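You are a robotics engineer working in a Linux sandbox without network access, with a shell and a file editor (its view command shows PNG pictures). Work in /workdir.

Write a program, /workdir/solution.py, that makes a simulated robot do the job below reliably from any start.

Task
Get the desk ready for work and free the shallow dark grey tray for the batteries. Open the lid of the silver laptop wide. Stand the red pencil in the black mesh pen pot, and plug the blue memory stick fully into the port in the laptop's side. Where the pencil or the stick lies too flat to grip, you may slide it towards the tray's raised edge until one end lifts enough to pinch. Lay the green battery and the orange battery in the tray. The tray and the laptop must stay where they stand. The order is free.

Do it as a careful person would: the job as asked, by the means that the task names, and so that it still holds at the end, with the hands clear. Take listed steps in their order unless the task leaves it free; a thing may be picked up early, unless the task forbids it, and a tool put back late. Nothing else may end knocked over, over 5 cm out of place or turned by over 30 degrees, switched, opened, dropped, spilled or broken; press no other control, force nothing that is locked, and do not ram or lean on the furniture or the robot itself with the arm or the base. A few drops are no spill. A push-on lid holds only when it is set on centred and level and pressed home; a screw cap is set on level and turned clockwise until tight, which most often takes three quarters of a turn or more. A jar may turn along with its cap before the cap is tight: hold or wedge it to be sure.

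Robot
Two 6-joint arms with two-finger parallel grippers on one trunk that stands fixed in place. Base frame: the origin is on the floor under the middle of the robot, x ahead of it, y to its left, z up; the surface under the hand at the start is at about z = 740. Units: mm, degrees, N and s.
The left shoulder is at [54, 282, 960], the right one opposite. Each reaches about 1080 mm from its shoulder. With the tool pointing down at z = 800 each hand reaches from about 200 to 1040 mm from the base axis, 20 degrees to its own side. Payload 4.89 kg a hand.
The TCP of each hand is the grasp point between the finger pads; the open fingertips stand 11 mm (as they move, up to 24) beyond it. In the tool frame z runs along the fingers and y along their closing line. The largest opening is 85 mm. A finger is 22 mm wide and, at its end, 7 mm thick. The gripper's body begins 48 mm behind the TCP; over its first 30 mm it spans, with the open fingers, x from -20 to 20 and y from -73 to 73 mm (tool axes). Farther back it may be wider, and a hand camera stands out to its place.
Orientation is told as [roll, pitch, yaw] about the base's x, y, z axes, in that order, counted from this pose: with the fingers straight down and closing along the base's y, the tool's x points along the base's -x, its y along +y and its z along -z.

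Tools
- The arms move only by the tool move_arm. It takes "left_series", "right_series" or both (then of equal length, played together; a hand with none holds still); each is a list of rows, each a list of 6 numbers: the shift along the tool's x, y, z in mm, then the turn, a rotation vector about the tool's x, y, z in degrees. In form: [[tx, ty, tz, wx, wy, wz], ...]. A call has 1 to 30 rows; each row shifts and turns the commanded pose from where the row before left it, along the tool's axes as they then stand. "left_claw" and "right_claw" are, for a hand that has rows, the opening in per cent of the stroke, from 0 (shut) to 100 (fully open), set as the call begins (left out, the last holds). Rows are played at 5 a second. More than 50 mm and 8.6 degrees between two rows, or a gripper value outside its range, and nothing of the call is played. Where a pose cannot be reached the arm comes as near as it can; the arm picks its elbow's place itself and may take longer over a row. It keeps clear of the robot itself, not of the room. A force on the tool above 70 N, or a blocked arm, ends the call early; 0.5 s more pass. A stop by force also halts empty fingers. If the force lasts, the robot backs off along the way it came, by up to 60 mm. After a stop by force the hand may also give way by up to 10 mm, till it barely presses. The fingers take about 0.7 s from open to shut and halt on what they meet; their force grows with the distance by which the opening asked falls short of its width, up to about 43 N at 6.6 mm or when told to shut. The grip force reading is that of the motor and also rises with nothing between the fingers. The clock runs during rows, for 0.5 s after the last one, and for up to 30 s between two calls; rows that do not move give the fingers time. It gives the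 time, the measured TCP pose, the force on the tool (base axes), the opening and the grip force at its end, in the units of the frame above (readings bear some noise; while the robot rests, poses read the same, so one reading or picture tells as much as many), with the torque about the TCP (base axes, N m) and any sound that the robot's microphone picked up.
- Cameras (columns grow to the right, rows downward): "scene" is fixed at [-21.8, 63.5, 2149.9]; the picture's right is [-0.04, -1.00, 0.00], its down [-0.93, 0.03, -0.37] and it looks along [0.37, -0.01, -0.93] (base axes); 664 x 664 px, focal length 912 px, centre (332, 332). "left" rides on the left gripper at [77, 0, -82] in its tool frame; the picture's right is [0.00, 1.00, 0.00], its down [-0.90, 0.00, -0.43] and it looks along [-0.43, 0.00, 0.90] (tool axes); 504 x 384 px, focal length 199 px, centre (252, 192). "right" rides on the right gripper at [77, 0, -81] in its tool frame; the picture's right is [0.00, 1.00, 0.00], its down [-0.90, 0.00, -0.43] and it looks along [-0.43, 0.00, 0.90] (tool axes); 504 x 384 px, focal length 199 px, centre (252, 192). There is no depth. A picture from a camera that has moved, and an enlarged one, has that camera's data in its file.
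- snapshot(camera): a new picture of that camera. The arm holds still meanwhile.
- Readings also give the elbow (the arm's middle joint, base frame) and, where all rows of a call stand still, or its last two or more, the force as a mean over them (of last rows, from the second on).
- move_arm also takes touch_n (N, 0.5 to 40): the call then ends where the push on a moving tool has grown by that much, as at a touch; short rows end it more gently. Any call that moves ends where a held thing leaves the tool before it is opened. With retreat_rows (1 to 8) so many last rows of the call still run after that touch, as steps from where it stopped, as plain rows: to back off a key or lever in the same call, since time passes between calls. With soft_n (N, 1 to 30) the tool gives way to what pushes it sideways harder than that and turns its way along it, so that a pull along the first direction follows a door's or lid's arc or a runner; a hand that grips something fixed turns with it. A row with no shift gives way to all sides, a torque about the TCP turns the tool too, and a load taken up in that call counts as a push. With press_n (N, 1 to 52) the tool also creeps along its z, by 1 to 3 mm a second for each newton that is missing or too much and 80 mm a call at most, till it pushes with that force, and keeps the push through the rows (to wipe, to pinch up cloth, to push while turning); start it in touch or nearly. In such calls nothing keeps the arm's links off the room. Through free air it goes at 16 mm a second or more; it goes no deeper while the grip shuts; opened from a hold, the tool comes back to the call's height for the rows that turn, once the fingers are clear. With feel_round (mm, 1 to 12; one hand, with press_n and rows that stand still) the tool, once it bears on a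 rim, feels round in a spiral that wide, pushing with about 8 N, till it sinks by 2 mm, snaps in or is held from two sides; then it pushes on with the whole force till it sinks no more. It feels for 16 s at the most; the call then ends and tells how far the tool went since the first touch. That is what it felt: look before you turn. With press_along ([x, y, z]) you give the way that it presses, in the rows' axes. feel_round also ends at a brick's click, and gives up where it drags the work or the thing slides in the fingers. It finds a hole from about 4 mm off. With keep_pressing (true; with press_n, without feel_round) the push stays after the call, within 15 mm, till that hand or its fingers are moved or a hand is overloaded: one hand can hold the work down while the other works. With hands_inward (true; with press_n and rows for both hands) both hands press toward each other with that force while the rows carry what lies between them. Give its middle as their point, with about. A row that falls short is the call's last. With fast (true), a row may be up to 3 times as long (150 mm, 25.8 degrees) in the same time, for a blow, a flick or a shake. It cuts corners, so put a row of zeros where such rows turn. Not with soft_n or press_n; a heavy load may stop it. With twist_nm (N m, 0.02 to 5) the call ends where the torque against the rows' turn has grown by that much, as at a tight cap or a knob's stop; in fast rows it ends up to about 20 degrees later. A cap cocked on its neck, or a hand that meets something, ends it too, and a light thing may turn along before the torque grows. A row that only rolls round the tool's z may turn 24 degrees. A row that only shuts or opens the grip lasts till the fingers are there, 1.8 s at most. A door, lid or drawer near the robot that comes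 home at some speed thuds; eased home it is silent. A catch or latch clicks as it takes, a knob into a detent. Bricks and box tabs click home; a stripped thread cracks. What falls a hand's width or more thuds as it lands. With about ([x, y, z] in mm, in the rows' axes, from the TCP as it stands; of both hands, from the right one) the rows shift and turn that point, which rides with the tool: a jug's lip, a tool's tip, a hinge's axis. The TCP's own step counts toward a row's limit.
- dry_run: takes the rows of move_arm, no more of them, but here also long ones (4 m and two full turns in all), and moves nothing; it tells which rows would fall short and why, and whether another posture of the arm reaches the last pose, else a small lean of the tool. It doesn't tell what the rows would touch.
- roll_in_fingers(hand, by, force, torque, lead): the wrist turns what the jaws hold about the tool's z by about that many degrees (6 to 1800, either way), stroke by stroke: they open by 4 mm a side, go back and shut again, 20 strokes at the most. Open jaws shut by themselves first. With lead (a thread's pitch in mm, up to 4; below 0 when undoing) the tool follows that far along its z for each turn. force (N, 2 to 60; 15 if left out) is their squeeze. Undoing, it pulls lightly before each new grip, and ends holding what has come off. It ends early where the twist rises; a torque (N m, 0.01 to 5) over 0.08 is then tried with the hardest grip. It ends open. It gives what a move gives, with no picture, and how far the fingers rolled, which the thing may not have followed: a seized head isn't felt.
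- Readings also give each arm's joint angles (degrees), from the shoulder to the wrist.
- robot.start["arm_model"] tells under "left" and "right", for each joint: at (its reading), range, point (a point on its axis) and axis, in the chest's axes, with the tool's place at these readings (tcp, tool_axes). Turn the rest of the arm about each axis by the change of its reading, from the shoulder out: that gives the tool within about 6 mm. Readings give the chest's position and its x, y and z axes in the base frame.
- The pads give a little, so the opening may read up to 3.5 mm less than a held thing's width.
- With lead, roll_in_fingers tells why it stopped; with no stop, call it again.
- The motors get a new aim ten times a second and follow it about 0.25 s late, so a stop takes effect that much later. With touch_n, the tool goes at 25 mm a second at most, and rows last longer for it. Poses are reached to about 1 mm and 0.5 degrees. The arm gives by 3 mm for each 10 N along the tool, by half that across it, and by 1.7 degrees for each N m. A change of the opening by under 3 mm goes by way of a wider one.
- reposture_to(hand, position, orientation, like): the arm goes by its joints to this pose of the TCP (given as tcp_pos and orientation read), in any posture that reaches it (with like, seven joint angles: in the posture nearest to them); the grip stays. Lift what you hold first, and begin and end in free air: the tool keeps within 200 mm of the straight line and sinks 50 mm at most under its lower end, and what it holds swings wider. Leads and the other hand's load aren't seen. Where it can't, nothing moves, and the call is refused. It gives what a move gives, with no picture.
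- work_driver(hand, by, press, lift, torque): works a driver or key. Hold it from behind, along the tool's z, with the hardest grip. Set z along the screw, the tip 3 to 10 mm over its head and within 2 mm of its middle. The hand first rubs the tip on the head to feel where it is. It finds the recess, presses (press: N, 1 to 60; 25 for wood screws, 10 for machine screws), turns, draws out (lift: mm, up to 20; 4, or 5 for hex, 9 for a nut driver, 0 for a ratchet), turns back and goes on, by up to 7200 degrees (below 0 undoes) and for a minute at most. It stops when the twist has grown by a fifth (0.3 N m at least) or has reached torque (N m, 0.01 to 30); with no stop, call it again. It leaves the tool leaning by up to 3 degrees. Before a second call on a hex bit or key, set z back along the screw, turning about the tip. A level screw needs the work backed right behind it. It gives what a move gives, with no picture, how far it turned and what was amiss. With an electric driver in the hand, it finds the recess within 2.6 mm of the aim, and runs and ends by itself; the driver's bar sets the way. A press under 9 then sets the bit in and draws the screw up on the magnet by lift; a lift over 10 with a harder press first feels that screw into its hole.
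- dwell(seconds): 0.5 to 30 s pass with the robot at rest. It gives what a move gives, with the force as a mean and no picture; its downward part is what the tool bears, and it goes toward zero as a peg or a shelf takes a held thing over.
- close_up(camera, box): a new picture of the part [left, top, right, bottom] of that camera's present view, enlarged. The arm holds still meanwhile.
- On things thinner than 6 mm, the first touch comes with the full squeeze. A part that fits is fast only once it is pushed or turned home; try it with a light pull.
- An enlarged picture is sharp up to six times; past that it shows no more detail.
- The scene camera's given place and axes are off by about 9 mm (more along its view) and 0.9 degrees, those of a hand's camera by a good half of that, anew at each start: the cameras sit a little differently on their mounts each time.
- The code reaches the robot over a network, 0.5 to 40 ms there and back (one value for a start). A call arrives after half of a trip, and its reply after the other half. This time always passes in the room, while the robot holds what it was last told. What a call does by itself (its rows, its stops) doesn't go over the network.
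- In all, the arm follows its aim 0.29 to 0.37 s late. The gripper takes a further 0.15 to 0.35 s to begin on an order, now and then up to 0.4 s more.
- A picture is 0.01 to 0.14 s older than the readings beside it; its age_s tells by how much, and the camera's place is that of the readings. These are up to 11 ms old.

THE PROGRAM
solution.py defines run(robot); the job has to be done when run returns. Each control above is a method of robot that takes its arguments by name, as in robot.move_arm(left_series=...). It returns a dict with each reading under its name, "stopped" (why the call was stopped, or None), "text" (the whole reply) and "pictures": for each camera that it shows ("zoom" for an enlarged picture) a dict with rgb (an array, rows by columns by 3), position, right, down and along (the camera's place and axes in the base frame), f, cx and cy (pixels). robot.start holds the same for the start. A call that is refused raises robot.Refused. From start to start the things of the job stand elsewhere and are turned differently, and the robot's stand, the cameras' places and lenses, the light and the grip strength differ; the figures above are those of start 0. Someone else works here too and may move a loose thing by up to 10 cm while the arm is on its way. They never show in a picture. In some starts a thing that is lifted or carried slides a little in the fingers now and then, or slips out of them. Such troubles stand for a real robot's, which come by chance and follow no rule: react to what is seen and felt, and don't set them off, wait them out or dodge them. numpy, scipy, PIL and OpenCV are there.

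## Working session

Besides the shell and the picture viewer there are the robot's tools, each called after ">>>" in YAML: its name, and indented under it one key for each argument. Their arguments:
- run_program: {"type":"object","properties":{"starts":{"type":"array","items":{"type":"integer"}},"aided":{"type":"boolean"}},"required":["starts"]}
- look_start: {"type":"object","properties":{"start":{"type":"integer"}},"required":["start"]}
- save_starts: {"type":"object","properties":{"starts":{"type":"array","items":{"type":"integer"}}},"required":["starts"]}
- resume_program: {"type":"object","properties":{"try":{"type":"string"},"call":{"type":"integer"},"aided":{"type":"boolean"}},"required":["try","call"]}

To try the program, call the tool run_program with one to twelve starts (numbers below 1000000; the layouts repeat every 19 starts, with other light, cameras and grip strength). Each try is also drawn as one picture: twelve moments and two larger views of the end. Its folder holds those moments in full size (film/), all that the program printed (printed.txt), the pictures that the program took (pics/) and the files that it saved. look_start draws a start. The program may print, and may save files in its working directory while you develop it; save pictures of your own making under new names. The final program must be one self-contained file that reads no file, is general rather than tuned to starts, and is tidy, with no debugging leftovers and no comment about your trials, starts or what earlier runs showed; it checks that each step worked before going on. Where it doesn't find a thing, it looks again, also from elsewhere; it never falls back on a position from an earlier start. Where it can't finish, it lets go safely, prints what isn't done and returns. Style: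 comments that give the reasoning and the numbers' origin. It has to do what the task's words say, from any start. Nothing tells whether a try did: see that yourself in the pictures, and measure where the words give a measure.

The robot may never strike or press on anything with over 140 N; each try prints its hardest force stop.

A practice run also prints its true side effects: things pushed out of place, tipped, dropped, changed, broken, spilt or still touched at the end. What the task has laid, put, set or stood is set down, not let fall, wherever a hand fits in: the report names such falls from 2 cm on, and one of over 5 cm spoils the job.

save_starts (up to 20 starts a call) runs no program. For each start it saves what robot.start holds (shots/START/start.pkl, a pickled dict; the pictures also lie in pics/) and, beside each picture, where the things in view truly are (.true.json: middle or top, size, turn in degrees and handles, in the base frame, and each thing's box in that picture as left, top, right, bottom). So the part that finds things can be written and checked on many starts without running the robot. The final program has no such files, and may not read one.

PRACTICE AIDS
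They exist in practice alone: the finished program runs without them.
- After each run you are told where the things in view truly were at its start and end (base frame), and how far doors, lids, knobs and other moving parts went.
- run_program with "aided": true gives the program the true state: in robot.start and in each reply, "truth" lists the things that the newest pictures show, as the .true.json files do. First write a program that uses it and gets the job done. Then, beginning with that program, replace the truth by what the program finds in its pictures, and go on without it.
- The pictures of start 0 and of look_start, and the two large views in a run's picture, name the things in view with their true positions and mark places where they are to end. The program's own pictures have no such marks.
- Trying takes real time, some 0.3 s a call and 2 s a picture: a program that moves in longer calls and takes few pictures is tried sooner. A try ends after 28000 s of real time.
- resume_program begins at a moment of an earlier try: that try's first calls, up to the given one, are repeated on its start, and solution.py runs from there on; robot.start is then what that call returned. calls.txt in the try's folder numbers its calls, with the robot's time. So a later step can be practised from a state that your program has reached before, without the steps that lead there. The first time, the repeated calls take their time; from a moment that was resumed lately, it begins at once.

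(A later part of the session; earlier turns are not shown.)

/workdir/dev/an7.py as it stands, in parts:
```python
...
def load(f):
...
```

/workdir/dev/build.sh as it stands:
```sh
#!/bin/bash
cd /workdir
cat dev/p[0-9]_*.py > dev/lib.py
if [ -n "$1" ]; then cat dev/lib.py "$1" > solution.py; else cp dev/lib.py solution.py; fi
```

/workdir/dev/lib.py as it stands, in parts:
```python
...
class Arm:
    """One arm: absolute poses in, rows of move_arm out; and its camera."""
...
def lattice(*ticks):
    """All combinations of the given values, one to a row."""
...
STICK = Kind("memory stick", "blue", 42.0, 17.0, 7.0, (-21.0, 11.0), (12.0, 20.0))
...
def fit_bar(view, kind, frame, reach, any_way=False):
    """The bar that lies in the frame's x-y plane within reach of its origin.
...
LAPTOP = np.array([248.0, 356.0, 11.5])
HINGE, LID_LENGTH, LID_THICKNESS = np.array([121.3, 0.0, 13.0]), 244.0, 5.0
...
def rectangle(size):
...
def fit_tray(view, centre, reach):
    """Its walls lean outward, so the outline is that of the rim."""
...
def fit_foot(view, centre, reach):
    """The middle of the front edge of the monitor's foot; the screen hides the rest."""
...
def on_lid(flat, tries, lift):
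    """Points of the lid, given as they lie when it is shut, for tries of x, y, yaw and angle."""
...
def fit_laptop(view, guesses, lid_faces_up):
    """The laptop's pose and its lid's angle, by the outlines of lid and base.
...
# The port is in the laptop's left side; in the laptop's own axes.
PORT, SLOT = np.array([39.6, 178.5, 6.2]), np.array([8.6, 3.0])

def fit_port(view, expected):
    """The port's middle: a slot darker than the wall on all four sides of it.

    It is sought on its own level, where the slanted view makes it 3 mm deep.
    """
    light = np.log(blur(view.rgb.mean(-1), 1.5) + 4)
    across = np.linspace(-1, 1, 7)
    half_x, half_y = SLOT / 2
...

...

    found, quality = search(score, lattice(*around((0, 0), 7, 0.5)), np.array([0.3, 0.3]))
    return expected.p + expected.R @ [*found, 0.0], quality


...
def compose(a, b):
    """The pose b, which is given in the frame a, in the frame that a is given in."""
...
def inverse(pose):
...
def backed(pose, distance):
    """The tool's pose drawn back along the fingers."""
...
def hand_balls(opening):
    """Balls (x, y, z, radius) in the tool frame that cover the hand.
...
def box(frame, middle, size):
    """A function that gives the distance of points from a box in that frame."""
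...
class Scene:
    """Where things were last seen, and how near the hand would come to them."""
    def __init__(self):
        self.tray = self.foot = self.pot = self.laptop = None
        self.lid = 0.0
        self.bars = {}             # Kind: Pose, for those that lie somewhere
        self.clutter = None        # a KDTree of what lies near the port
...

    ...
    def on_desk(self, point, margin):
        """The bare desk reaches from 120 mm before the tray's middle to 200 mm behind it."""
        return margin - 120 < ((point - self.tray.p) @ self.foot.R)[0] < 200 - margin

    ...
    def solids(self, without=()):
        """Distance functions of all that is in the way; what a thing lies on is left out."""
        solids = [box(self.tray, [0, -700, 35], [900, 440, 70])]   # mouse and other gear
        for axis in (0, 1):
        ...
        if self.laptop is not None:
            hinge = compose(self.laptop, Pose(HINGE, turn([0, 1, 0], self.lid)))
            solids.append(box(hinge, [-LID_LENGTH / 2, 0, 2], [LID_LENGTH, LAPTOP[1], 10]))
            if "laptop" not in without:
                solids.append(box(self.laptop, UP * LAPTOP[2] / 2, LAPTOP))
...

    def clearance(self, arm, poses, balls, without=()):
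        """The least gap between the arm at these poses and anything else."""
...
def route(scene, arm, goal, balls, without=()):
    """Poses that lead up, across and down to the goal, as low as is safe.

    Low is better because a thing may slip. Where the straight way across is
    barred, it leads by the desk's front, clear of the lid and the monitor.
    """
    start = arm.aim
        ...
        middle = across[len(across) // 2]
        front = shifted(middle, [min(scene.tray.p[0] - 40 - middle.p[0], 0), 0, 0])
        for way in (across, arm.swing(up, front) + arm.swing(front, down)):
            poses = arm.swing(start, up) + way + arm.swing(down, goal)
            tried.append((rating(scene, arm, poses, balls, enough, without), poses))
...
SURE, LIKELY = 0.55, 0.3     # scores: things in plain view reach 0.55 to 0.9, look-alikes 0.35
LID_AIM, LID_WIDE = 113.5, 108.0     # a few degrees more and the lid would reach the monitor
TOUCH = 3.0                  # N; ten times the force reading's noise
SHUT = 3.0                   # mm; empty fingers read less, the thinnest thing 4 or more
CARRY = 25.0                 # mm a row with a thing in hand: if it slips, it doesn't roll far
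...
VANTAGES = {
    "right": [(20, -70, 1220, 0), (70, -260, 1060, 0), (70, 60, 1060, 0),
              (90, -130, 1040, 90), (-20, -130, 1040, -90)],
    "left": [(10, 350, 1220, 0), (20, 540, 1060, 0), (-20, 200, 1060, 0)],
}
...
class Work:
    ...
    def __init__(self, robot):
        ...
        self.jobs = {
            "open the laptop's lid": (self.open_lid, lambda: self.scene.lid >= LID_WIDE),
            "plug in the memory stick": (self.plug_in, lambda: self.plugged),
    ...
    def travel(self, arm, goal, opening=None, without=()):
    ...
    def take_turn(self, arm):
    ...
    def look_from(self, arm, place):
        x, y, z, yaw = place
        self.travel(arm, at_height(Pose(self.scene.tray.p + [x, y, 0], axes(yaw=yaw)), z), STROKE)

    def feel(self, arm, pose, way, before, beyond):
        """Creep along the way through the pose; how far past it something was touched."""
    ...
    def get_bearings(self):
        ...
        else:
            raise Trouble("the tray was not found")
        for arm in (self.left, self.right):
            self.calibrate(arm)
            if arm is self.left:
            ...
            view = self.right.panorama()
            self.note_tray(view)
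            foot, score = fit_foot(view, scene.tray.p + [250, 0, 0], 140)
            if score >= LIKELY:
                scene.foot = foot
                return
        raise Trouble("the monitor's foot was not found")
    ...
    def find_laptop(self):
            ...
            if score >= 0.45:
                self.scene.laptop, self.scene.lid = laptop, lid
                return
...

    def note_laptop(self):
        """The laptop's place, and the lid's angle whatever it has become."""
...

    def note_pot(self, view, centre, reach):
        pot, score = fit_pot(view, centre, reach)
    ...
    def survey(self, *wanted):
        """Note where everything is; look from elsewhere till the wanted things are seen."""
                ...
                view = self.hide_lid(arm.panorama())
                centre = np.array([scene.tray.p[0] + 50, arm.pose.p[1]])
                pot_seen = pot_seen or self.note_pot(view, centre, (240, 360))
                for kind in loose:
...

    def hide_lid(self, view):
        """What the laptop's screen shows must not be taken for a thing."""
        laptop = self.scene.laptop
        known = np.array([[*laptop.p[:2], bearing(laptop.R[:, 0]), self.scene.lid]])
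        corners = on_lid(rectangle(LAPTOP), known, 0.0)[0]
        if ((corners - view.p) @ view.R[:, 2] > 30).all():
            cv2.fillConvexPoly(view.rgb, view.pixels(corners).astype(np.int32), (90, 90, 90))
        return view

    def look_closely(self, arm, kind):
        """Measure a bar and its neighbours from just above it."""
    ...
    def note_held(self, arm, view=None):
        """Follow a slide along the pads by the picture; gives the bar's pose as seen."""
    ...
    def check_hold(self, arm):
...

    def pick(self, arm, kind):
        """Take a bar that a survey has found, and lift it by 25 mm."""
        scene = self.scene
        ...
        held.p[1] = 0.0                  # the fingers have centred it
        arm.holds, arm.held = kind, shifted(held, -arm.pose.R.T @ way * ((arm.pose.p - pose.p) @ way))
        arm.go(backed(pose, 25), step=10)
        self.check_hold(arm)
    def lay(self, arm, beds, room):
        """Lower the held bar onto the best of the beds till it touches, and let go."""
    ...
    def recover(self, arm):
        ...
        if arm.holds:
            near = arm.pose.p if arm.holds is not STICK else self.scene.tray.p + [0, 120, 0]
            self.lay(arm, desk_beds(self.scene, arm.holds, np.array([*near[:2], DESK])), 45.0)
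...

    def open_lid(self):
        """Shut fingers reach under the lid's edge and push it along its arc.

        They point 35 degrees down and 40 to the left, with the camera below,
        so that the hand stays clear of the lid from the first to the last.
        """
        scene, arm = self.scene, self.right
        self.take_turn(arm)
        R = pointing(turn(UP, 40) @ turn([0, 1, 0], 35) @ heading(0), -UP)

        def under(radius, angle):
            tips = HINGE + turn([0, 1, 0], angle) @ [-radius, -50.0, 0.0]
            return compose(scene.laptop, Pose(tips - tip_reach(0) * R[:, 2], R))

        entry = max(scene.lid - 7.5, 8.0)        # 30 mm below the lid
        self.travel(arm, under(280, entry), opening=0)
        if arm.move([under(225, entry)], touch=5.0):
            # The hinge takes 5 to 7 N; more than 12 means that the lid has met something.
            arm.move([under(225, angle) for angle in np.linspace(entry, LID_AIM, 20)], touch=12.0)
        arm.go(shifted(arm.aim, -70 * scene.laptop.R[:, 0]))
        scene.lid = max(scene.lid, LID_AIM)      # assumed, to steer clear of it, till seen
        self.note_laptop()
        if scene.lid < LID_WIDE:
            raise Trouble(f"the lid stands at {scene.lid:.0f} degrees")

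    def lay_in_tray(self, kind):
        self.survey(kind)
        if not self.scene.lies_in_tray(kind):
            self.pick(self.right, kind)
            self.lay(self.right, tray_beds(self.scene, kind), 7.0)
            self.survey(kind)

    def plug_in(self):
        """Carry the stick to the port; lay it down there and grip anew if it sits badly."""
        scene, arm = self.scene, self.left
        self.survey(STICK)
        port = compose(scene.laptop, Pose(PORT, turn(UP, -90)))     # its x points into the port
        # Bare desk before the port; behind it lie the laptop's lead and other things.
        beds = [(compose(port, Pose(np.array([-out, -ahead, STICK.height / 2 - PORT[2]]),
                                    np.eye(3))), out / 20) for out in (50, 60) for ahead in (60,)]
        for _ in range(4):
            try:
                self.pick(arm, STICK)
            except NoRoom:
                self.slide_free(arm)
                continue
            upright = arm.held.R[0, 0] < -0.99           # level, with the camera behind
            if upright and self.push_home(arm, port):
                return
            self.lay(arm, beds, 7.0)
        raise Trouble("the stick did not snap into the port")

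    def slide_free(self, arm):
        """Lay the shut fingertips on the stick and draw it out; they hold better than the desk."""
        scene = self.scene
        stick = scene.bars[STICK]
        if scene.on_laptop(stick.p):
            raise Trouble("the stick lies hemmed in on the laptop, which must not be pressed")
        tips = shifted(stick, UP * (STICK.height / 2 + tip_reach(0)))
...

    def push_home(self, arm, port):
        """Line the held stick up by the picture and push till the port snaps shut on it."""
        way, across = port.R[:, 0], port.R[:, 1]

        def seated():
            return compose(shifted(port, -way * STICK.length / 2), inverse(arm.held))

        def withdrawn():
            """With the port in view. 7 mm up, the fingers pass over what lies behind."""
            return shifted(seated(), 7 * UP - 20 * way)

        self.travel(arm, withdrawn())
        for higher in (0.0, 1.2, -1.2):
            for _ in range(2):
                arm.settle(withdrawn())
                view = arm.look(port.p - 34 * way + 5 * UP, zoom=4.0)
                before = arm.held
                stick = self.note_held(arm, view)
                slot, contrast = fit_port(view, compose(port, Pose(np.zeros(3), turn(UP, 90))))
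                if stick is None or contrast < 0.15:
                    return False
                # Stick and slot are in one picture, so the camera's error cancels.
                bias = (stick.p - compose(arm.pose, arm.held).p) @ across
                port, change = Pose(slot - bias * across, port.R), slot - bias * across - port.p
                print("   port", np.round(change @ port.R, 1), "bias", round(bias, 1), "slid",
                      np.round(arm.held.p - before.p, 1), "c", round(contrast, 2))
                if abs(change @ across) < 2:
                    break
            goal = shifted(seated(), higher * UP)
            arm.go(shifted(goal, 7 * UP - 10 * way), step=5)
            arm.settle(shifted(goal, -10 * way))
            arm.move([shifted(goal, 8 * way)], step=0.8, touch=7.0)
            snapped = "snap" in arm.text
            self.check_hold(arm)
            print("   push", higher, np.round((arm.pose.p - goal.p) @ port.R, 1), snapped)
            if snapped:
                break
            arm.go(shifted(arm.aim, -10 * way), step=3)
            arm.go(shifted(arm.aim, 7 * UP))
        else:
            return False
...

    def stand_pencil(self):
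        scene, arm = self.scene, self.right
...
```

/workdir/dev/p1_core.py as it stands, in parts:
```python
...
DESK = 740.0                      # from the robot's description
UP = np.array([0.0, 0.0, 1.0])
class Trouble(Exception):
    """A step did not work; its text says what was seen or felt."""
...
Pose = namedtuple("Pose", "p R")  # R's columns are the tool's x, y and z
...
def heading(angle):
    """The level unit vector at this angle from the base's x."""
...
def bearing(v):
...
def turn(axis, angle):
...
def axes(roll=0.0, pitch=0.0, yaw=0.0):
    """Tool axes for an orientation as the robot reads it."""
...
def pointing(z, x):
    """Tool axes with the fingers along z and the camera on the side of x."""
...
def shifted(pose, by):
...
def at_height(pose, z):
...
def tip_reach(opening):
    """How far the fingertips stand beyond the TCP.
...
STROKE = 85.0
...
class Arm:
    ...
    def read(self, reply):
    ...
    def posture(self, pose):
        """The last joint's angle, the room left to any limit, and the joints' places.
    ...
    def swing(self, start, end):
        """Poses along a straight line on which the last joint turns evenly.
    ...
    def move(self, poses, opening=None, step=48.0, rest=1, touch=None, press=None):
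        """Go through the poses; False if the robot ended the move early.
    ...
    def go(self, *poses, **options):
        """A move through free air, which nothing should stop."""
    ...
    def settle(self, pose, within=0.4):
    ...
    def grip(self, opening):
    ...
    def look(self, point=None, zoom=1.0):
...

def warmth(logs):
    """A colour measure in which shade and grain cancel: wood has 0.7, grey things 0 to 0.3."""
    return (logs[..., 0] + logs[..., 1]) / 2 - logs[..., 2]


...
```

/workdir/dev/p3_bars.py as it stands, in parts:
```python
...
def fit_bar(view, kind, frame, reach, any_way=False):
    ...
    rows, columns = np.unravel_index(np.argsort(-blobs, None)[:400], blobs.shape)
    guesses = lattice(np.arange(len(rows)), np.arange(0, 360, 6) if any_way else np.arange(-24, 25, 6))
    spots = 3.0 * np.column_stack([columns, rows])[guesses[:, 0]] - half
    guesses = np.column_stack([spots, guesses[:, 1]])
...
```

```bash
cd /workdir/dev; mkdir -p old017; cp p*.py old017/; python - <<'E'
import re
def sub(f,a,b,n=1):
    s=open(f).read();assert s.count(a)>=1,(f,a);assert n is None or s.count(a)==n,(f,a,s.count(a));open(f,'w').write(s.replace(a,b))
# core: duplicate
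s=open('p1_core.py').read()
w='''def warmth(logs):
    """A colour measure in which shade and grain cancel: wood has 0.7, grey things 0 to 0.3."""
    return (logs[..., 0] + logs[..., 1]) / 2 - logs[..., 2]
'''
s=s.replace('\n\n\n\n'+w+'\n\n'+w,'\n\n'+w);assert s.count('def warmth')==1;open('p1_core.py','w').write(s)
sub('p4_outlines.py','np.array([39.6, 178.5, 6.2])','np.array([41.7, 176.5, 6.2])')
sub('p4_outlines.py','lattice(*around((0, 0), 7, 0.5))','lattice(*around((0, 0), 8, 0.5))')
f='p5_scene.py'
sub(f,'''        self.lid = 0.0
''','''        self.origin = None         # where the tray was first seen; the desk is told from there
        self.lids = [0.0]          # the angles that the lid may stand at; one, once it is seen
''')
sub(f,'''        """The bare desk reaches from 120 mm before the tray's middle to 200 mm behind it."""
        return margin - 120 < ((point - self.tray.p) @ self.foot.R)[0] < 200 - margin''',
'''        """The bare desk reaches from 120 mm before the origin to 200 mm behind it."""
        return margin - 120 < ((point - self.origin.p) @ self.foot.R)[0] < 200 - margin''')
sub(f,'[box(self.tray, [0, -700, 35], [900, 440, 70])]   #','[box(self.origin, [0, -700, 35], [900, 440, 70])]   #')
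sub(f,'''            hinge = compose(self.laptop, Pose(HINGE, turn([0, 1, 0], self.lid)))
            solids.append(box(hinge, [-LID_LENGTH / 2, 0, 2], [LID_LENGTH, LAPTOP[1], 10]))
''','''            for angle in self.lids:
                hinge = compose(self.laptop, Pose(HINGE, turn([0, 1, 0], angle)))
                solids.append(box(hinge, [-LID_LENGTH / 2, 0, 2], [LID_LENGTH, LAPTOP[1], 10]))
''')
sub(f,'''    barred, it leads by the desk's front, clear of the lid and the monitor.
''','''    barred, it bends to the desk's front, clear of the lid and the monitor, or
    outward, where the arm is less folded.
''')
sub(f,'''        front = shifted(middle, [min(scene.tray.p[0] - 40 - middle.p[0], 0), 0, 0])
        for way in (across, arm.swing(up, front) + arm.swing(front, down)):
''','''        bends = [shifted(middle, [scene.origin.p[0] + x - middle.p[0], 0, 0]) for x in (-40, 50)]
        for way in [across] + [arm.swing(up, bend) + arm.swing(bend, down) for bend in bends]:
''')
f='p6_work.py'
sub(f,'lambda: self.scene.lid >= LID_WIDE','lambda: min(self.scene.lids) >= LID_WIDE')
sub(f,'Pose(self.scene.tray.p + [x, y, 0], axes(yaw=yaw)), z), STROKE)','Pose(self.scene.origin.p + [x, y, 0], axes(yaw=yaw)), z), STROKE)')
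sub(f,'''            raise Trouble("the tray was not found")
''','''            raise Trouble("the tray was not found")
        scene.origin = scene.tray
''')
sub(f,'''            self.note_tray(view)
            foot, score = fit_foot(view, scene.tray.p + [250, 0, 0], 140)
            if score >= LIKELY:
                scene.foot = foot
''','''            self.note_tray(view, 24)
            foot, score = fit_foot(view, scene.tray.p + [250, 0, 0], 140)
            if score >= LIKELY:
                scene.foot, scene.origin = foot, scene.tray
''')
sub(f,'self.scene.laptop, self.scene.lid = laptop, lid','self.scene.laptop, self.scene.lids = laptop, [lid]')
s=open(f).read()
a=s.index('    def note_laptop');b=s.index('    def note_pot')
s=s[:a]+'''    def note_lid(self):
        """The lid's angle, whatever it has become; its edge moves most as seen from above it."""
        scene, arm, fits = self.scene, self.left, []
        self.take_turn(arm)
        known = [*around(scene.laptop.p, 8, 8), [bearing(scene.laptop.R[:, 0])]]
        for place in ([100, 0, 510], [70, -120, 480], [0, 0, 480]):
            self.travel(arm, compose(scene.laptop, Pose(np.array(place), axes())), STROKE)
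            view = arm.look()
            fits += [fit_laptop(view, lattice(*known, np.arange(14, 45, 3)), lid_faces_up=True),
                     fit_laptop(view, lattice(*known, np.arange(45, 125, 3)), lid_faces_up=False)]
            laptop, lid, score = max(fits, key=lambda fit: fit[2])
            if score >= 0.45:
                break
        if score < 0.38:
            raise Trouble("the laptop's lid could not be made out")
        scene.lids = [lid]
        if np.linalg.norm(laptop.p - scene.laptop.p) > 8:     # the first fit is the finer one
            scene.laptop = laptop

    def note_tray(self, view, reach):
        tray, score = fit_tray(view, self.scene.tray.p, reach)
        if score >= 0.7:
            self.scene.tray = tray

'''+s[b:]
a=s.index('    def hide_lid');b=s.index('    def look_closely')
s=s[:a]+'''    def hide_lid(self, view):
        """What the laptop's screen shows must not be taken for a thing."""
        laptop = self.scene.laptop
        known = np.array([[*laptop.p[:2], bearing(laptop.R[:, 0]), max(self.scene.lids)]])
        corners = on_lid(rectangle(LAPTOP), known, 0.0)[0]
        if ((corners - view.p) @ view.R[:, 2] > 30).all():
            cv2.fillConvexPoly(view.rgb, view.pixels(corners).astype(np.int32), (90, 90, 90))
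        return view

'''+s[b:]
a=s.index('    def open_lid');b=s.index('    def lay_in_tray')
s=s[:a]+'''    def open_lid(self):
        if len(self.scene.lids) == 1:
            self.push_lid()
        self.note_lid()
        if self.scene.lids[0] < LID_WIDE:
            raise Trouble(f"the lid stands at {self.scene.lids[0]:.0f} degrees")

    def push_lid(self):
        """Shut fingers reach under the lid's edge and push it along its arc.

        They point 35 degrees down and 35 to the left, with the camera below,
        so that the hand stays clear of the lid from the first to the last.
        They push near its middle, lest the laptop turn.
        """
        scene, arm = self.scene, self.right
        self.take_turn(arm)
        R = pointing(turn(UP, 35) @ turn([0, 1, 0], 35) @ heading(0), -UP)

        def under(radius, angle):
            tips = HINGE + turn([0, 1, 0], angle) @ [-radius, -50.0, 0.0]
            return compose(scene.laptop, Pose(tips - tip_reach(0) * R[:, 2], R))

        entry = max(scene.lids[0] - 11, 8.0)     # 43 mm below the lid, for the knuckles to pass
        self.travel(arm, under(265, entry), opening=0)
        if not arm.move([under(226, entry)], touch=5.0):
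            arm.go(under(265, entry))
            return
        # The hinge takes 5 to 7 N; more than 12 means that the lid has met something.
        arm.move([under(226, angle) for angle in np.linspace(entry, LID_AIM, 20)], touch=12.0)
        tips = compose(inverse(scene.laptop), backed(arm.pose, -tip_reach(0))).p - HINGE
        scene.lids.append(np.degrees(np.arctan2(tips[2], -tips[0])))      # if it came along
        arm.go(shifted(arm.aim, -60 * scene.laptop.R[:, 0]))

'''+s[b:]
a=s.index('    def plug_in');b=s.index('    def slide_free')
s=s[:a]+'''    def plug_in(self):
        """Carry the stick to the port; lay it down there and grip anew if it sits badly."""
        scene, arm = self.scene, self.left
        self.survey(STICK)
        port = compose(scene.laptop, Pose(PORT, turn(UP, -90)))     # its x points into the port
        # Bare desk before the port; behind it lie the laptop's lead and other things.
        beds = [(compose(port, Pose(np.array([-out, -60, STICK.height / 2 - PORT[2]]), np.eye(3))),
                 out / 20) for out in (50, 60)]
        for _ in range(4):
            # Should it sit in the port after all, a straight lift would raise the laptop.
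            at_port = np.linalg.norm(scene.bars[STICK].p - port.p) < STICK.length / 2 + 6
            try:
                self.pick(arm, STICK, first=-6 * at_port * port.R[:, 0])
            except NoRoom:
                self.slide_free(arm)
                continue
            upright = arm.held.R[0, 0] < -0.99           # level, with the camera behind
            snapped_at = self.push_home(arm, port) if upright else None
            if snapped_at is None:
                self.lay(arm, beds, 7.0)
            elif self.leave_in_port(arm, snapped_at):
                self.plugged = True
                return
        raise Trouble("the stick did not snap into the port")

'''+s[b:]
a=s.index('    def push_home');b=s.index('    def stand_pencil')
s=s[:a]+'''    def push_home(self, arm, port):
        """Line the held stick up and push; gives the port's pose as seen, once it snaps in."""
        way, across = port.R[:, 0], port.R[:, 1]

        def short_of_home(by, above):
            stick = shifted(port, above * UP - (STICK.length / 2 + by) * way)
            return compose(stick, inverse(arm.held))

        # From 20 mm out the port is in view; 7 mm up, the fingers pass over what lies behind.
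        self.travel(arm, short_of_home(20, 7))
        for higher in (0.0, 1.0, -1.0):
            for _ in range(2):
                arm.settle(short_of_home(20, 7))
                view = arm.look(port.p - 34 * way + 5 * UP, zoom=4.0)
                before = arm.held
                stick = self.note_held(arm, view)
                slot, contrast = fit_port(view, port)
                if stick is None or contrast < 2 * FAINT:
                    return None
                # Stick and slot are in one picture, so the camera's error cancels.
                bias = (stick.p - compose(arm.pose, arm.held).p) @ across
                port, change = Pose(slot - bias * across, port.R), slot - bias * across - port.p
                print("   port", np.round(change @ port.R, 1), "bias", round(bias, 1), "slid",
                      np.round(arm.held.p - before.p, 1), "c", round(contrast, 2))
                if abs(change @ across) < 2:
                    break
            # It may have slid down the pads, so its height is felt on the desk.
            on_desk = short_of_home(10, STICK.height / 2 - PORT[2])
            depth = self.feel(arm, on_desk, -UP, before=9.5, beyond=3)
            arm.held = shifted(arm.held, [0, 0, -(depth or 0.0)])
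            arm.settle(short_of_home(10, higher))
            arm.move([short_of_home(-8, higher)], step=0.8, touch=7.0)
            self.check_hold(arm)
            print("   push", higher, "sank", depth,
                  np.round((arm.pose.p - short_of_home(0, higher).p) @ port.R, 1))
            if "snap" in arm.text:
                return port
            arm.go(shifted(arm.aim, -10 * way), step=3)
            arm.go(shifted(arm.aim, 7 * UP))
        return None

    def leave_in_port(self, arm, port):
        """Let go of the stick; whether it stays, as shown by its covering the slot."""
        way = port.R[:, 0]
        # The port gives it up to a pull of 4 N, so the hand leans on it while it opens.
        for _ in range(4):
            if arm.force @ way < -2.5:
                break
            arm.go(shifted(arm.aim, 0.5 * way), rest=3)
            print("   lean", np.round(arm.force @ port.R, 1))
        arm.holds = None
        arm.grip(arm.opening + 9)
        arm.go(backed(arm.aim, 45), step=15, rest=2)
        home = shifted(port, -way * STICK.length / 2)
        view = arm.look(home.p, zoom=4.0)
        seen, score = fit_bar(view, STICK, home, 15)
        print("   gap", round((home.p - seen.p) @ way, 1), round(score, 2), fit_port(view, port)[1])
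        if score < LIKELY:
            raise Trouble("the stick is not at the port")
        if np.linalg.norm(seen.p - home.p) < 3.5 and fit_port(view, port)[1] < FAINT:
            return True
        self.scene.bars[STICK] = at_height(seen, DESK + STICK.height / 2)
        return False

'''+s[b:]
open(f,'w').write(s)
sub(f,'''        self.note_tray(view)
        for other''','''        self.note_tray(view, 24)
        for other''')
sub(f,'''                centre = np.array([scene.tray.p[0] + 50, arm.pose.p[1]])
''','''                self.note_tray(view, 108)
                centre = np.array([scene.origin.p[0] + 50, arm.pose.p[1]])
''')
sub(f,'''    def pick(self, arm, kind):
        """Take a bar that a survey has found, and lift it by 25 mm."""''','''    def pick(self, arm, kind, first=(0, 0, 0)):
        """Take a bar that a survey has found, shift it first if need be, and lift it by 25 mm."""''')
sub(f,'''        arm.holds, arm.held = kind, shifted(held, -arm.pose.R.T @ way * ((arm.pose.p - pose.p) @ way))
        arm.go(backed(pose, 25), step=10)''','''        arm.holds, arm.held = kind, shifted(held, [0, 0, (pose.p - arm.pose.p) @ way])
        if np.any(first):
            arm.go(shifted(pose, first), step=1.5)
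        arm.go(backed(arm.aim, 25), step=10)''')
sub(f,'self.scene.tray.p + [0, 120, 0]','self.scene.origin.p + [0, 120, 0]')
sub(f,'''SHUT = 3.0 ''','''FAINT = 0.45                 # the slot's contrast: 1.3 to 2 when free, 0.7 half hid, 0.2 covered
SHUT = 3.0 ''')
f='p4_outlines.py'
sub(f,'''    It is sought on its own level, where the slanted view makes it 3 mm deep.
''','''    The expected pose has its x into the port. The slot is sought on its own
    level, where the slanted view makes it 3 mm deep.
''')
sub(f,'''    light = np.log(blur(view.rgb.mean(-1), 1.5) + 4)
''','''    expected = Pose(expected.p, expected.R @ turn(UP, 90))
    light = np.log(blur(view.rgb.mean(-1), 1.5) + 4)
''')
E
./build.sh dev/hook.py; grep -n "scene.lid\b\|\.lid =" lib.py; awk 'length>100{print FILENAME": "FNR": "length}' p*.py; cat t10.py | head -70
```

```text
p3_bars.py: 119: 103
from ds import *
import time
class FR:
    def __init__(s,st):s.start=st
def scene_of(s):
    T=truth(s);off=np.array(T['laptop'][0]['centre'])-[478,254,746]
    S=Scene();S.tray=Pose(np.array([440,-100,740.])+off,np.eye(3));S.laptop=Pose(np.array([478,254,740.])+off,turn(UP,4));S.lid=112
    S.foot=Pose(np.array([666,-125,740.])+off,np.eye(3));S.pot=Pose(np.array([*T['pen pot'][0]['centre'][:2],740.]),np.eye(3))
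    for kind,t in zip(BARS,T['rechargeable battery']+T['pencil']+T['memory stick']):
        S.bars[kind]=Pose(np.array(t['centre']),turn(UP,t['yaw']+{'g':90,'o':90,'p':180,'m':0}[kind.name[0]]))
    return S
def desc(S,A,kind,g):
    b=S.bars[kind];loc=(g.pose.p+g.pose.R[:,2]*22-b.p)@b.R
    cl=S.clearance(A,[backed(g.pose,d) for d in (0,12,30,60)],hand_balls(g.opening),[kind])
    return f"{kind.name[0]} al{loc[0]:4.0f} w{g.width:.0f}/{g.opening:.0f} t{np.degrees(np.arccos(-g.pose.R[2,2].clip(-1,1))):2.0f} c{cl:3.0f} m{A.posture(g.pose).margin:.1f}"
if __name__=='__main__':
  for s in range(19):
    st=pickle.load(open(f'/workdir/shots/{s}/start.pkl','rb'));r=FR(st);L,R=Arm(r,'left'),Arm(r,'right');S=scene_of(s);out=[];t0=time.time()
    for kind in (STICK,GREEN,ORANGE,PENCIL):
        A=L if kind is STICK else R
        try:
            g=choose_grip(S,A,kind);out.append(desc(S,A,kind,g))
            held=compose(inverse(g.pose),S.bars.pop(kind))
            if kind is STICK: out[-1]+=f' {held.R[0,0]:.0f}'
            if kind in(GREEN,ORANGE):
                p=choose_bed(S,A,kind,held,g.width+9,tray_beds(S,kind),7);S.bars[kind]=compose(p,held);b=compose(inverse(S.tray),S.bars[kind]);out[-1]+=f' >{b.p[0]:.0f},{b.p[1]:.0f},{bearing(b.R[:,0]):.0f}'
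            if kind is PENCIL:
                p,o=choose_stand(S,A,held);out[-1]+=f' >az{bearing(o):.0f} l{np.degrees(np.arccos(o[2])):.0f} cam{p.R[2,0]:.0f} m{A.posture(p).margin:.1f} c{S.clearance(A,[p],hand_balls(30)):.0f}'
        except Trouble as e: out.append(str(e))
    print(s,' | '.join(out),round(time.time()-t0,1))
```

```bash
cd /workdir/dev; sed -i 's/S.lid=112/S.lids=[113.];S.origin=S.tray/' t10.py; python - <<'E'
s=open('p3_bars.py').read()
a='''    guesses = lattice(np.arange(len(rows)), np.arange(0, 360, 6) if any_way else np.arange(-24, 25, 6))
'''
b='''    yaws = np.arange(0, 360, 6) if any_way else np.arange(-24, 25, 6)
    guesses = lattice(np.arange(len(rows)), yaws)
'''
assert a in s;open('p3_bars.py','w').write(s.replace(a,b))
E
./build.sh dev/hook.py; cat > t25.py <<'E'
from t10 import *
st=pickle.load(open(f'/workdir/shots/0/start.pkl','rb'));r=FR(st);L,R=Arm(r,'left'),Arm(r,'right')
def park(arm):return Pose(np.array([400.0, 1.1 * arm.base[1], 1230.0]),axes(roll=np.copysign(40, -arm.base[1])))
Rl=pointing(turn(UP,35)@turn([0,1,0],35)@heading(0),-UP)
for dx in (-50,0,50):
  for dy in (-50,0,50):
    off=np.array([dx,dy,0.]);S=Scene();S.origin=S.tray=Pose(np.array([440,-100,740.])+off,np.eye(3));S.laptop=Pose(np.array([478,254,740.])+off,turn(UP,4));S.foot=Pose(np.array([666,-125,740.])+off,np.eye(3))
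    def under(radius,angle):
        tips=HINGE+turn([0,1,0],angle)@[-radius,-50.,0.]
        return compose(S.laptop,Pose(tips-tip_reach(0)*Rl[:,2],Rl))
    van=lambda pl:at_height(Pose(S.origin.p+[pl[0],pl[1],0],axes(yaw=pl[3])),pl[2])
    cases=[('entry',[24.4],R,van(VANTAGES['right'][0]),under(265,13.4)),('entry-park',[24.4],R,under(265,13.4),park(R)),('park-entry',[24.4],R,park(R),under(265,13.4))]
    for a in (30,50,70,90,113.5):
        cases+=[(f'after{a}',[24.4,a],R,shifted(under(226,a),-60*S.laptop.R[:,0]),park(R)),(f'again{a}',[a],R,park(R),under(265,a-11))]
    for lids in ([24.4,113.],[113.]):
      P=[park(L)]+[compose(S.laptop,Pose(np.array(p),axes())) for p in ([100, 0, 510], [70, -120, 480], [0, 0, 480])]+[park(L)]+[van(p) for p in VANTAGES['left']]+[park(L)]
      cases+=[(f'L{i}',lids,L,a,b) for i,(a,b) in enumerate(zip(P,P[1:]))]
      P=[park(R)]+[van(p) for p in VANTAGES['right']]+[park(R)]
      cases+=[(f'R{i}',lids,R,a,b) for i,(a,b) in enumerate(zip(P,P[1:]))]
    out=[]
    for n,lids,A,a,b in cases:
        S.lids=lids;A.aim=a
        try:
            ps=route(S,A,b,hand_balls(85 if 'again' not in n and not n.endswith('entry') else 0));c=S.clearance(A,ps,hand_balls(85 if 'again' not in n and not n.endswith('entry') else 0));m=min(A.posture(p).margin for p in ps)
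            if c<12 or m<.3:out.append(f'{n} c{c:.0f} m{m:.1f}')
        except Trouble as e:out.append(n+' FAIL')
    print(dx,dy,out)
E
python t25.py
```

```text
-50 -50 ['after70 c26 m0.2', 'again70 c42 m0.2']
-50 0 ['after70 c26 m0.3', 'again70 c42 m0.3']
-50 50 []
0 -50 ['park-entry c20 m0.2', 'after30 c21 m0.2', 'again30 c23 m0.2', 'after50 c22 m0.2', 'again50 c39 m0.2']
0 0 ['park-entry c19 m0.2', 'after30 c21 m0.2', 'again30 c24 m0.2', 'after50 c22 m0.2', 'again50 c39 m0.1']
0 50 ['park-entry c20 m0.3', 'again30 c24 m0.3', 'after50 c22 m0.2', 'again50 c39 m0.2']
50 -50 []
50 0 ['park-entry c27 m0.1', 'after30 c21 m0.1', 'again30 c31 m0.2']
50 50 ['park-entry c28 m0.2', 'after30 c21 m0.2', 'again30 c31 m0.2']
```

>>> run_program:
  starts: [12,14,16,1,18,13]

```text
start 12: the program ran to its end; ended at 426 s after 165 calls; force stops 0; side effects: none; picture: runs/021_start12/film.png
truly, at the start (base frame, mm): laptop lid middle [490.0, 305.0, 805.0], turned to 24.4 degrees (shut 0.0, open 130.0); pencil middle [490.0, 38.0, 744.0], turned 139.0 degrees; pen pot middle [578.0, -129.0, 789.0], turned 33.0 degrees; memory stick middle [440.0, -71.0, 747.0], turned 90.0 degrees; laptop middle [478.0, 304.0, 746.0], turned 8.0 degrees; rechargeable battery middle [493.0, -333.0, 747.0], turned 84.0 degrees; battery tray top [440.0, -50.0, 744.0], turned -90.0 degrees; rechargeable battery middle [327.0, -168.0, 747.0], turned -102.0 degrees; curved monitor middle [765.0, -70.0, 1043.0], turned to 0.0 degrees (shut -3.0, open 14.0); monitor stand middle [783.0, -68.0, 925.0], turned -89.0 degrees; battery tray middle [440.0, -50.0, 744.0], turned -90.0 degrees
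truly, at the end (base frame, mm): laptop lid middle [651.0, 316.0, 862.0], turned to 114.3 degrees (shut 0.0, open 130.0); pencil middle [579.0, -145.0, 816.0], turned -98.0 degrees; pen pot middle [578.0, -129.0, 789.0], turned 34.0 degrees; memory stick middle [505.0, 506.0, 746.0], turned -154.0 degrees; laptop middle [478.0, 304.0, 746.0], turned 5.0 degrees; rechargeable battery middle [440.0, -83.0, 751.0], turned 90.0 degrees; battery tray top [440.0, -50.0, 744.0], turned -90.0 degrees; rechargeable battery middle [440.0, -17.0, 751.0], turned -90.0 degrees
truly, parts that move: laptop lid turns from 0 (shut) to 130 (open) degrees: 24.4 at the start, 24.4 to 114.3 on the way, 114.3 at the end; curved monitor turns from -3 (shut) to 14 (open) degrees: 0 at the start, 0 to 0 on the way, 0 at the end; laptop trackpad slides from 0 (shut) to 1 (open) mm: -0 at the start, -0 to -0 on the way, -0 at the end; interface line knob turns from 0 (shut) to 270 (open) degrees: 100 at the start, 100 to 100 on the way, 100 at the end; interface gain knob turns from 0 (shut) to 270 (open) degrees: 0 at the start, 0 to 0 on the way, 0 at the end; interface output knob turns from 0 (shut) to 270 (open) degrees: 170 at the start, 170 to 170 on the way, 170 at the end; left mouse button slides from 0 (shut) to 1 (open) mm: -0 at the start, -0 to -0 on the way, -0 at the end; right mouse button slides from 0 (shut) to 1 (open) mm: -0 at the start, -0 to -0 on the way, -0 at the end
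   port [ 0.2 -1.9  0. ] bias 0.5 slid [-1.6  0.   0. ] c 1.78
   210.5 left ['plug_in', 'push_home']  ['heard: snap']
   push 0.0 sank -0.43733505235934444 [0.6 0.2 0.4]
   lean [-1.  -0.7 -0.5]
   lean [-2.5 -2.3  0.4]
   lean [-5.2 -0.8 -0.7]
   gap 0.0 0.9 0.13087987899780273
   depth -0.12305637006868086
All done.
time 426.4

start 14: the program ran to its end; ended at 482 s after 196 calls; force stops 0; side effects: none; picture: runs/021_start14/film.png
truly, at the start (base frame, mm): laptop lid middle [540.0, 255.0, 805.0], turned to 24.4 degrees (shut 0.0, open 130.0); pencil middle [628.0, -186.0, 744.0], turned -38.0 degrees; pen pot middle [393.0, -369.0, 789.0], turned -180.0 degrees; memory stick middle [490.0, -121.0, 747.0], turned 90.0 degrees; laptop middle [528.0, 254.0, 746.0], turned 8.0 degrees; rechargeable battery middle [464.0, -234.0, 747.0], turned 164.0 degrees; battery tray top [490.0, -100.0, 744.0], turned -90.0 degrees; rechargeable battery middle [475.0, -370.0, 747.0], turned -136.0 degrees; curved monitor middle [815.0, -121.0, 1043.0], turned to 0.0 degrees (shut -3.0, open 14.0); laptop trackpad middle [462.0, 250.0, 751.0], slid to -0.0 (shut 0.0, open 1.0)
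truly, at the end (base frame, mm): laptop lid middle [700.0, 266.0, 863.0], turned to 113.5 degrees (shut 0.0, open 130.0); pencil middle [402.0, -355.0, 816.0], turned 65.0 degrees; pen pot middle [393.0, -369.0, 789.0], turned -180.0 degrees; memory stick middle [555.0, 456.0, 746.0], turned -14.0 degrees; laptop middle [528.0, 254.0, 746.0], turned 5.0 degrees; rechargeable battery middle [489.0, -131.0, 751.0], turned -90.0 degrees; battery tray top [490.0, -100.0, 744.0], turned -90.0 degrees; rechargeable battery middle [493.0, -65.0, 751.0], turned -90.0 degrees
truly, parts that move: laptop lid turns from 0 (shut) to 130 (open) degrees: 24.4 at the start, 24.4 to 113.5 on the way, 113.5 at the end; curved monitor turns from -3 (shut) to 14 (open) degrees: 0 at the start, 0 to 0 on the way, 0 at the end; laptop trackpad slides from 0 (shut) to 1 (open) mm: -0 at the start, -0 to -0 on the way, -0 at the end; interface line knob turns from 0 (shut) to 270 (open) degrees: 100 at the start, 100 to 100 on the way, 100 at the end; interface gain knob turns from 0 (shut) to 270 (open) degrees: 0 at the start, 0 to 0 on the way, 0 at the end; interface output knob turns from 0 (shut) to 270 (open) degrees: 170 at the start, 170 to 170 on the way, 170 at the end; left mouse button slides from 0 (shut) to 1 (open) mm: -0 at the start, -0 to -0 on the way, -0 at the end; right mouse button slides from 0 (shut) to 1 (open) mm: -0 at the start, -0 to -0 on the way, -0 at the end
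   port [-0.2 -0.9  0. ] bias 0.3 slid [-4.  0.  0.] c 1.87
   208.8 left ['plug_in', 'push_home']  ['heard: snap']
   push 0.0 sank -0.037335052359253496 [0.9 0.7 0. ]
   lean [-2.1  1.5  2.9]
   lean [-2.3  2.3  2.2]
   lean [-4.8  0.9  1.6]
   gap 0.3 0.89 0.14639806747436523
Trying to stand the pencil in the pot: held like this, the pencil does not reach the pot's floor.
   depth -3.8729675497315057
All done.
time 482.2

start 16: the program ran to its end; ended at 443 s after 172 calls; force stops 0; side effects: none; picture: runs/021_start16/film.png
truly, at the start (base frame, mm): laptop lid middle [490.0, 205.0, 805.0], turned to 24.4 degrees (shut 0.0, open 130.0); pencil middle [383.0, -256.0, 744.0], turned 22.0 degrees; pen pot middle [545.0, -335.0, 789.0], turned 91.0 degrees; memory stick middle [440.0, -171.0, 747.0], turned 90.0 degrees; laptop middle [478.0, 204.0, 746.0], turned 8.0 degrees; rechargeable battery middle [535.0, -449.0, 747.0], turned 106.0 degrees; battery tray top [440.0, -150.0, 744.0], turned -90.0 degrees; rechargeable battery middle [624.0, -334.0, 747.0], turned 100.0 degrees; curved monitor middle [765.0, -171.0, 1043.0], turned to 0.0 degrees (shut -3.0, open 14.0)
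truly, at the end (base frame, mm): laptop lid middle [650.0, 216.0, 862.0], turned to 113.6 degrees (shut 0.0, open 130.0); pencil middle [545.0, -319.0, 815.0], turned -79.0 degrees; pen pot middle [545.0, -335.0, 789.0], turned 91.0 degrees; memory stick middle [505.0, 406.0, 746.0], turned -171.0 degrees; laptop middle [478.0, 204.0, 746.0], turned 5.0 degrees; rechargeable battery middle [437.0, -188.0, 751.0], turned 90.0 degrees; battery tray top [440.0, -150.0, 744.0], turned -90.0 degrees; rechargeable battery middle [446.0, -119.0, 751.0], turned -90.0 degrees
truly, parts that move: laptop lid turns from 0 (shut) to 130 (open) degrees: 24.4 at the start, 24.4 to 113.6 on the way, 113.6 at the end; curved monitor turns from -3 (shut) to 14 (open) degrees: 0 at the start, 0 to 0 on the way, 0 at the end; laptop trackpad slides from 0 (shut) to 1 (open) mm: -0 at the start, -0 to -0 on the way, -0 at the end; interface line knob turns from 0 (shut) to 270 (open) degrees: 100 at the start, 100 to 100 on the way, 100 at the end; interface gain knob turns from 0 (shut) to 270 (open) degrees: 0 at the start, 0 to 0 on the way, 0 at the end; interface output knob turns from 0 (shut) to 270 (open) degrees: 170 at the start, 170 to 170 on the way, 170 at the end; left mouse button slides from 0 (shut) to 1 (open) mm: -0 at the start, -0 to -0 on the way, -0 at the end; right mouse button slides from 0 (shut) to 1 (open) mm: -0 at the start, -0 to -0 on the way, -0 at the end
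   port [-0.6 -0.1  0. ] bias -0.1 slid [-1.4 -0.   0. ] c 1.83
   209.2 left ['plug_in', 'push_home']  ['heard: snap']
   push 0.0 sank -2.2373350523594127 [-0.4 -0.1  0.2]
   gap 0.1 0.89 0.23298215866088867
   depth -1.2288225837994784
All done.
time 443.2

start 1: the program ran to its end; ended at 497 s after 220 calls; force stops 0; side effects: none; picture: runs/021_start1/film.png
truly, at the start (base frame, mm): laptop lid middle [440.0, 305.0, 805.0], turned to 24.4 degrees (shut 0.0, open 130.0); pencil middle [438.0, -10.0, 744.0], turned -84.0 degrees; pen pot middle [537.0, -299.0, 789.0], turned -149.0 degrees; memory stick middle [390.0, -71.0, 747.0], turned 90.0 degrees; laptop middle [428.0, 304.0, 746.0], turned 8.0 degrees; rechargeable battery middle [308.0, -15.0, 747.0], turned 27.0 degrees; battery tray top [390.0, -50.0, 744.0], turned -90.0 degrees; rechargeable battery middle [551.0, -210.0, 747.0], turned 69.0 degrees; curved monitor middle [715.0, -71.0, 1043.0], turned to 0.0 degrees (shut -3.0, open 14.0); monitor stand middle [733.0, -68.0, 925.0], turned -89.0 degrees; interface output knob middle [725.0, 212.0, 791.0], turned to 170.0 degrees (shut 0.0, open 270.0); interface gain knob middle [671.0, 261.0, 760.0], turned to 0.0 degrees (shut 0.0, open 270.0); battery tray middle [390.0, -50.0, 744.0], turned -90.0 degrees
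truly, at the end (base frame, mm): laptop lid middle [440.0, 305.0, 805.0], turned to 24.2 degrees (shut 0.0, open 130.0); pencil middle [552.0, -302.0, 815.0], turned 170.0 degrees; pen pot middle [537.0, -299.0, 789.0], turned -149.0 degrees; memory stick middle [455.0, 506.0, 746.0], turned -173.0 degrees; laptop middle [428.0, 304.0, 746.0], turned 13.0 degrees; rechargeable battery middle [385.0, -83.0, 751.0], turned 90.0 degrees; battery tray top [389.0, -50.0, 744.0], turned -90.0 degrees; rechargeable battery middle [375.0, -34.0, 751.0], turned -1.0 degrees
truly, parts that move: laptop lid turns from 0 (shut) to 130 (open) degrees: 24.4 at the start, 24.2 to 24.4 on the way, 24.2 at the end; curved monitor turns from -3 (shut) to 14 (open) degrees: 0 at the start, 0 to 0 on the way, 0 at the end; interface output knob turns from 0 (shut) to 270 (open) degrees: 170 at the start, 170 to 170 on the way, 170 at the end; interface gain knob turns from 0 (shut) to 270 (open) degrees: 0 at the start, 0 to 0 on the way, 0 at the end; laptop trackpad slides from 0 (shut) to 1 (open) mm: -0 at the start, -0 to -0 on the way, -0 at the end; interface line knob turns from 0 (shut) to 270 (open) degrees: 100 at the start, 100 to 100 on the way, 100 at the end; left mouse button slides from 0 (shut) to 1 (open) mm: -0 at the start, -0 to -0 on the way, -0 at the end; right mouse button slides from 0 (shut) to 1 (open) mm: -0 at the start, -0 to -0 on the way, -0 at the end
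   SHORT ['push_lid', 'travel', 'go'] ['right hand out of reach, approached as far as the arm can: row 13 (row 13: the arm would meet the other arm; short by 7.0 mm and 0.0 degrees)']
Trying to open the laptop's lid: the right arm could not reach a pose.
   SHORT ['push_lid', 'travel', 'go'] ['right hand out of reach, approached as far as the arm can: row 3 (row 3: the arm would meet the other arm; short by 13.0 mm and 0.0 degrees)']
Trying to open the laptop's lid: the right arm could not reach a pose.
   port [-0.4 -1.7  0. ] bias 0.7 slid [ 1.6 -0.   0. ] c 2.04
   push 0.0 sank -5.737335052359413 [-2.9 -0.1  0.4]
   port [-0.2  0.1  0. ] bias 0.6 slid [-5.  0.  0.] c 1.86
   push 1.0 sank 0.10000000000002274 [2.3 0.7 0.7]
   port [ 0.1 -0.1  0. ] bias 0.6 slid [-0.1  0.   0. ] c 1.95
   push -1.0 sank 0.20000000000004547 [2.5 1.1 0.2]
   port [-0.4 -1.5  0. ] bias 0.6 slid [-2.5  0.   0. ] c 1.93
   271.5 left ['plug_in', 'push_home']  ['heard: snap']
   push 0.0 sank -0.5373350523593672 [ 0.5  0.1 -0.2]
   gap 0.3 0.84 0.1766505241394043
   depth -5.291478601804329
   SHORT ['push_lid', 'travel', 'go'] ['right hand out of reach, approached as far as the arm can: row 15 (row 15: the arm would meet the other arm; short by 6.0 mm and 0.0 degrees)']
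Trying to open the laptop's lid: the right arm could not reach a pose.
   SHORT ['push_lid', 'travel', 'go'] ['right hand out of reach, approached as far as the arm can: row 3 (row 3: the arm would meet the other arm; short by 41.0 mm and 0.0 degrees)']
Trying to open the laptop's lid: the right arm could not reach a pose.
   SHORT ['push_lid', 'travel', 'go'] ['right hand out of reach, approached as far as the arm can: row 2 (row 2: the arm would meet the other arm; short by 41.0 mm and 0.0 degrees)']
Trying to open the laptop's lid: the right arm could not reach a pose.
   SHORT ['push_lid', 'travel', 'go'] ['right hand out of reach, approached as far as the arm can: row 2 (row 2: the arm would meet the other arm; short by 42.0 mm and 0.0 degrees)']
Trying to open the laptop's lid: the right arm could not reach a pose.
Not done: open the laptop's lid.
time 497.4

start 18: the program ran to its end; ended at 561 s after 224 calls; force stops 0; side effects: none; picture: runs/021_start18/film.png
truly, at the start (base frame, mm): laptop lid middle [540.0, 255.0, 805.0], turned to 24.4 degrees (shut 0.0, open 130.0); pencil middle [457.0, 18.0, 744.0], turned 147.0 degrees; pen pot middle [628.0, -250.0, 789.0], turned -4.0 degrees; memory stick middle [490.0, -121.0, 747.0], turned 90.0 degrees; laptop middle [528.0, 254.0, 746.0], turned 8.0 degrees; rechargeable battery middle [522.0, -378.0, 747.0], turned 59.0 degrees; battery tray top [490.0, -100.0, 744.0], turned -90.0 degrees; rechargeable battery middle [460.0, -292.0, 747.0], turned -110.0 degrees; curved monitor middle [815.0, -121.0, 1043.0], turned to 0.0 degrees (shut -3.0, open 14.0); laptop trackpad middle [462.0, 250.0, 751.0], slid to -0.0 (shut 0.0, open 1.0); battery tray middle [490.0, -100.0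, 744.0], turned -90.0 degrees
truly, at the end (base frame, mm): laptop lid middle [702.0, 266.0, 862.0], turned to 114.6 degrees (shut 0.0, open 130.0); pencil middle [622.0, -265.0, 816.0], turned -115.0 degrees; pen pot middle [628.0, -250.0, 789.0], turned -4.0 degrees; memory stick middle [555.0, 456.0, 746.0], turned -33.0 degrees; laptop middle [528.0, 254.0, 746.0], turned 4.0 degrees; rechargeable battery middle [492.0, -133.0, 751.0], turned 91.0 degrees; battery tray top [491.0, -101.0, 744.0], turned -90.0 degrees; rechargeable battery middle [490.0, -67.0, 751.0], turned -89.0 degrees
truly, parts that move: laptop lid turns from 0 (shut) to 130 (open) degrees: 24.4 at the start, 24.4 to 114.6 on the way, 114.6 at the end; curved monitor turns from -3 (shut) to 14 (open) degrees: 0 at the start, 0 to 0 on the way, 0 at the end; laptop trackpad slides from 0 (shut) to 1 (open) mm: -0 at the start, -0 to -0 on the way, -0 at the end; interface line knob turns from 0 (shut) to 270 (open) degrees: 100 at the start, 100 to 100 on the way, 100 at the end; interface gain knob turns from 0 (shut) to 270 (open) degrees: 0 at the start, 0 to 0 on the way, 0 at the end; interface output knob turns from 0 (shut) to 270 (open) degrees: 170 at the start, 170 to 170 on the way, 170 at the end; left mouse button slides from 0 (shut) to 1 (open) mm: -0 at the start, -0 to -0 on the way, -0 at the end; right mouse button slides from 0 (shut) to 1 (open) mm: -0 at the start, -0 to -0 on the way, -0 at the end
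   port [ 1.1 -0.1  0. ] bias -0.1 slid [ 2.8 -0.   0. ] c 1.98
Trying to plug in the memory stick: the memory stick slipped out of the fingers.
   port [ 1.6 -0.1  0. ] bias -0.0 slid [-1.5 -0.   0. ] c 1.9
   342.8 left ['plug_in', 'push_home']  ['heard: snap']
   push 0.0 sank -0.17182679972802362 [0.6 0.3 0.2]
   lean [-3.3  0.8  3.2]
   gap 0.5 0.89 0.16720962524414062
   depth 5.019363472139968
All done.
time 561.2

start 13: the program ran to its end; ended at 435 s after 172 calls; force stops 0; side effects: none; picture: runs/021_start13/film.png
truly, at the start (base frame, mm): laptop lid middle [490.0, 255.0, 805.0], turned to 24.4 degrees (shut 0.0, open 130.0); pencil middle [389.0, -31.0, 744.0], turned -163.0 degrees; pen pot middle [579.0, -197.0, 789.0], turned 102.0 degrees; memory stick middle [440.0, -121.0, 747.0], turned 90.0 degrees; laptop middle [478.0, 254.0, 746.0], turned 8.0 degrees; rechargeable battery middle [510.0, -77.0, 747.0], turned 151.0 degrees; battery tray top [440.0, -100.0, 744.0], turned -90.0 degrees; rechargeable battery middle [370.0, -318.0, 747.0], turned -121.0 degrees; curved monitor middle [765.0, -121.0, 1043.0], turned to 0.0 degrees (shut -3.0, open 14.0); interface output knob middle [775.0, 162.0, 791.0], turned to 170.0 degrees (shut 0.0, open 270.0); interface gain knob middle [721.0, 210.0, 760.0], turned to 0.0 degrees (shut 0.0, open 270.0); interface line knob middle [733.0, 166.0, 760.0], turned to 100.0 degrees (shut 0.0, open 270.0); audio interface middle [782.0, 200.0, 762.0], turned -76.0 degrees; laptop trackpad middle [412.0, 250.0, 751.0], slid to -0.0 (shut 0.0, open 1.0); monitor stand middle [783.0, -118.0, 925.0], turned -89.0 degrees
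truly, at the end (base frame, mm): laptop lid middle [651.0, 266.0, 862.0], turned to 114.1 degrees (shut 0.0, open 130.0); pencil middle [574.0, -212.0, 816.0], turned -105.0 degrees; pen pot middle [579.0, -197.0, 789.0], turned 102.0 degrees; memory stick middle [505.0, 456.0, 746.0], turned 0.0 degrees; laptop middle [478.0, 254.0, 746.0], turned 5.0 degrees; rechargeable battery middle [444.0, -122.0, 751.0], turned 180.0 degrees; battery tray top [444.0, -103.0, 744.0], turned -90.0 degrees; rechargeable battery middle [443.0, -69.0, 751.0], turned -90.0 degrees
truly, parts that move: laptop lid turns from 0 (shut) to 130 (open) degrees: 24.4 at the start, 24.4 to 114.1 on the way, 114.1 at the end; curved monitor turns from -3 (shut) to 14 (open) degrees: 0 at the start, 0 to 0 on the way, 0 at the end; interface output knob turns from 0 (shut) to 270 (open) degrees: 170 at the start, 170 to 170 on the way, 170 at the end; interface gain knob turns from 0 (shut) to 270 (open) degrees: 0 at the start, 0 to 0 on the way, 0 at the end; interface line knob turns from 0 (shut) to 270 (open) degrees: 100 at the start, 100 to 100 on the way, 100 at the end; laptop trackpad slides from 0 (shut) to 1 (open) mm: -0 at the start, -0 to -0 on the way, -0 at the end; left mouse button slides from 0 (shut) to 1 (open) mm: -0 at the start, -0 to -0 on the way, -0 at the end; right mouse button slides from 0 (shut) to 1 (open) mm: -0 at the start, -0 to -0 on the way, -0 at the end
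   port [ 0.1 -1.1  0. ] bias 0.9 slid [-1.1 -0.   0. ] c 1.89
   212.4 left ['plug_in', 'push_home']  ['heard: snap']
   push 0.0 sank -1.8373350523594354 [-0.4  0.5 -0. ]
   lean [-0.2 -0.5  0.1]
   lean [-5.6 -0.1 -0.2]
   gap 0.3 0.92 0.16423797607421875
   depth -7.630701353872135
All done.
time 434.6
```

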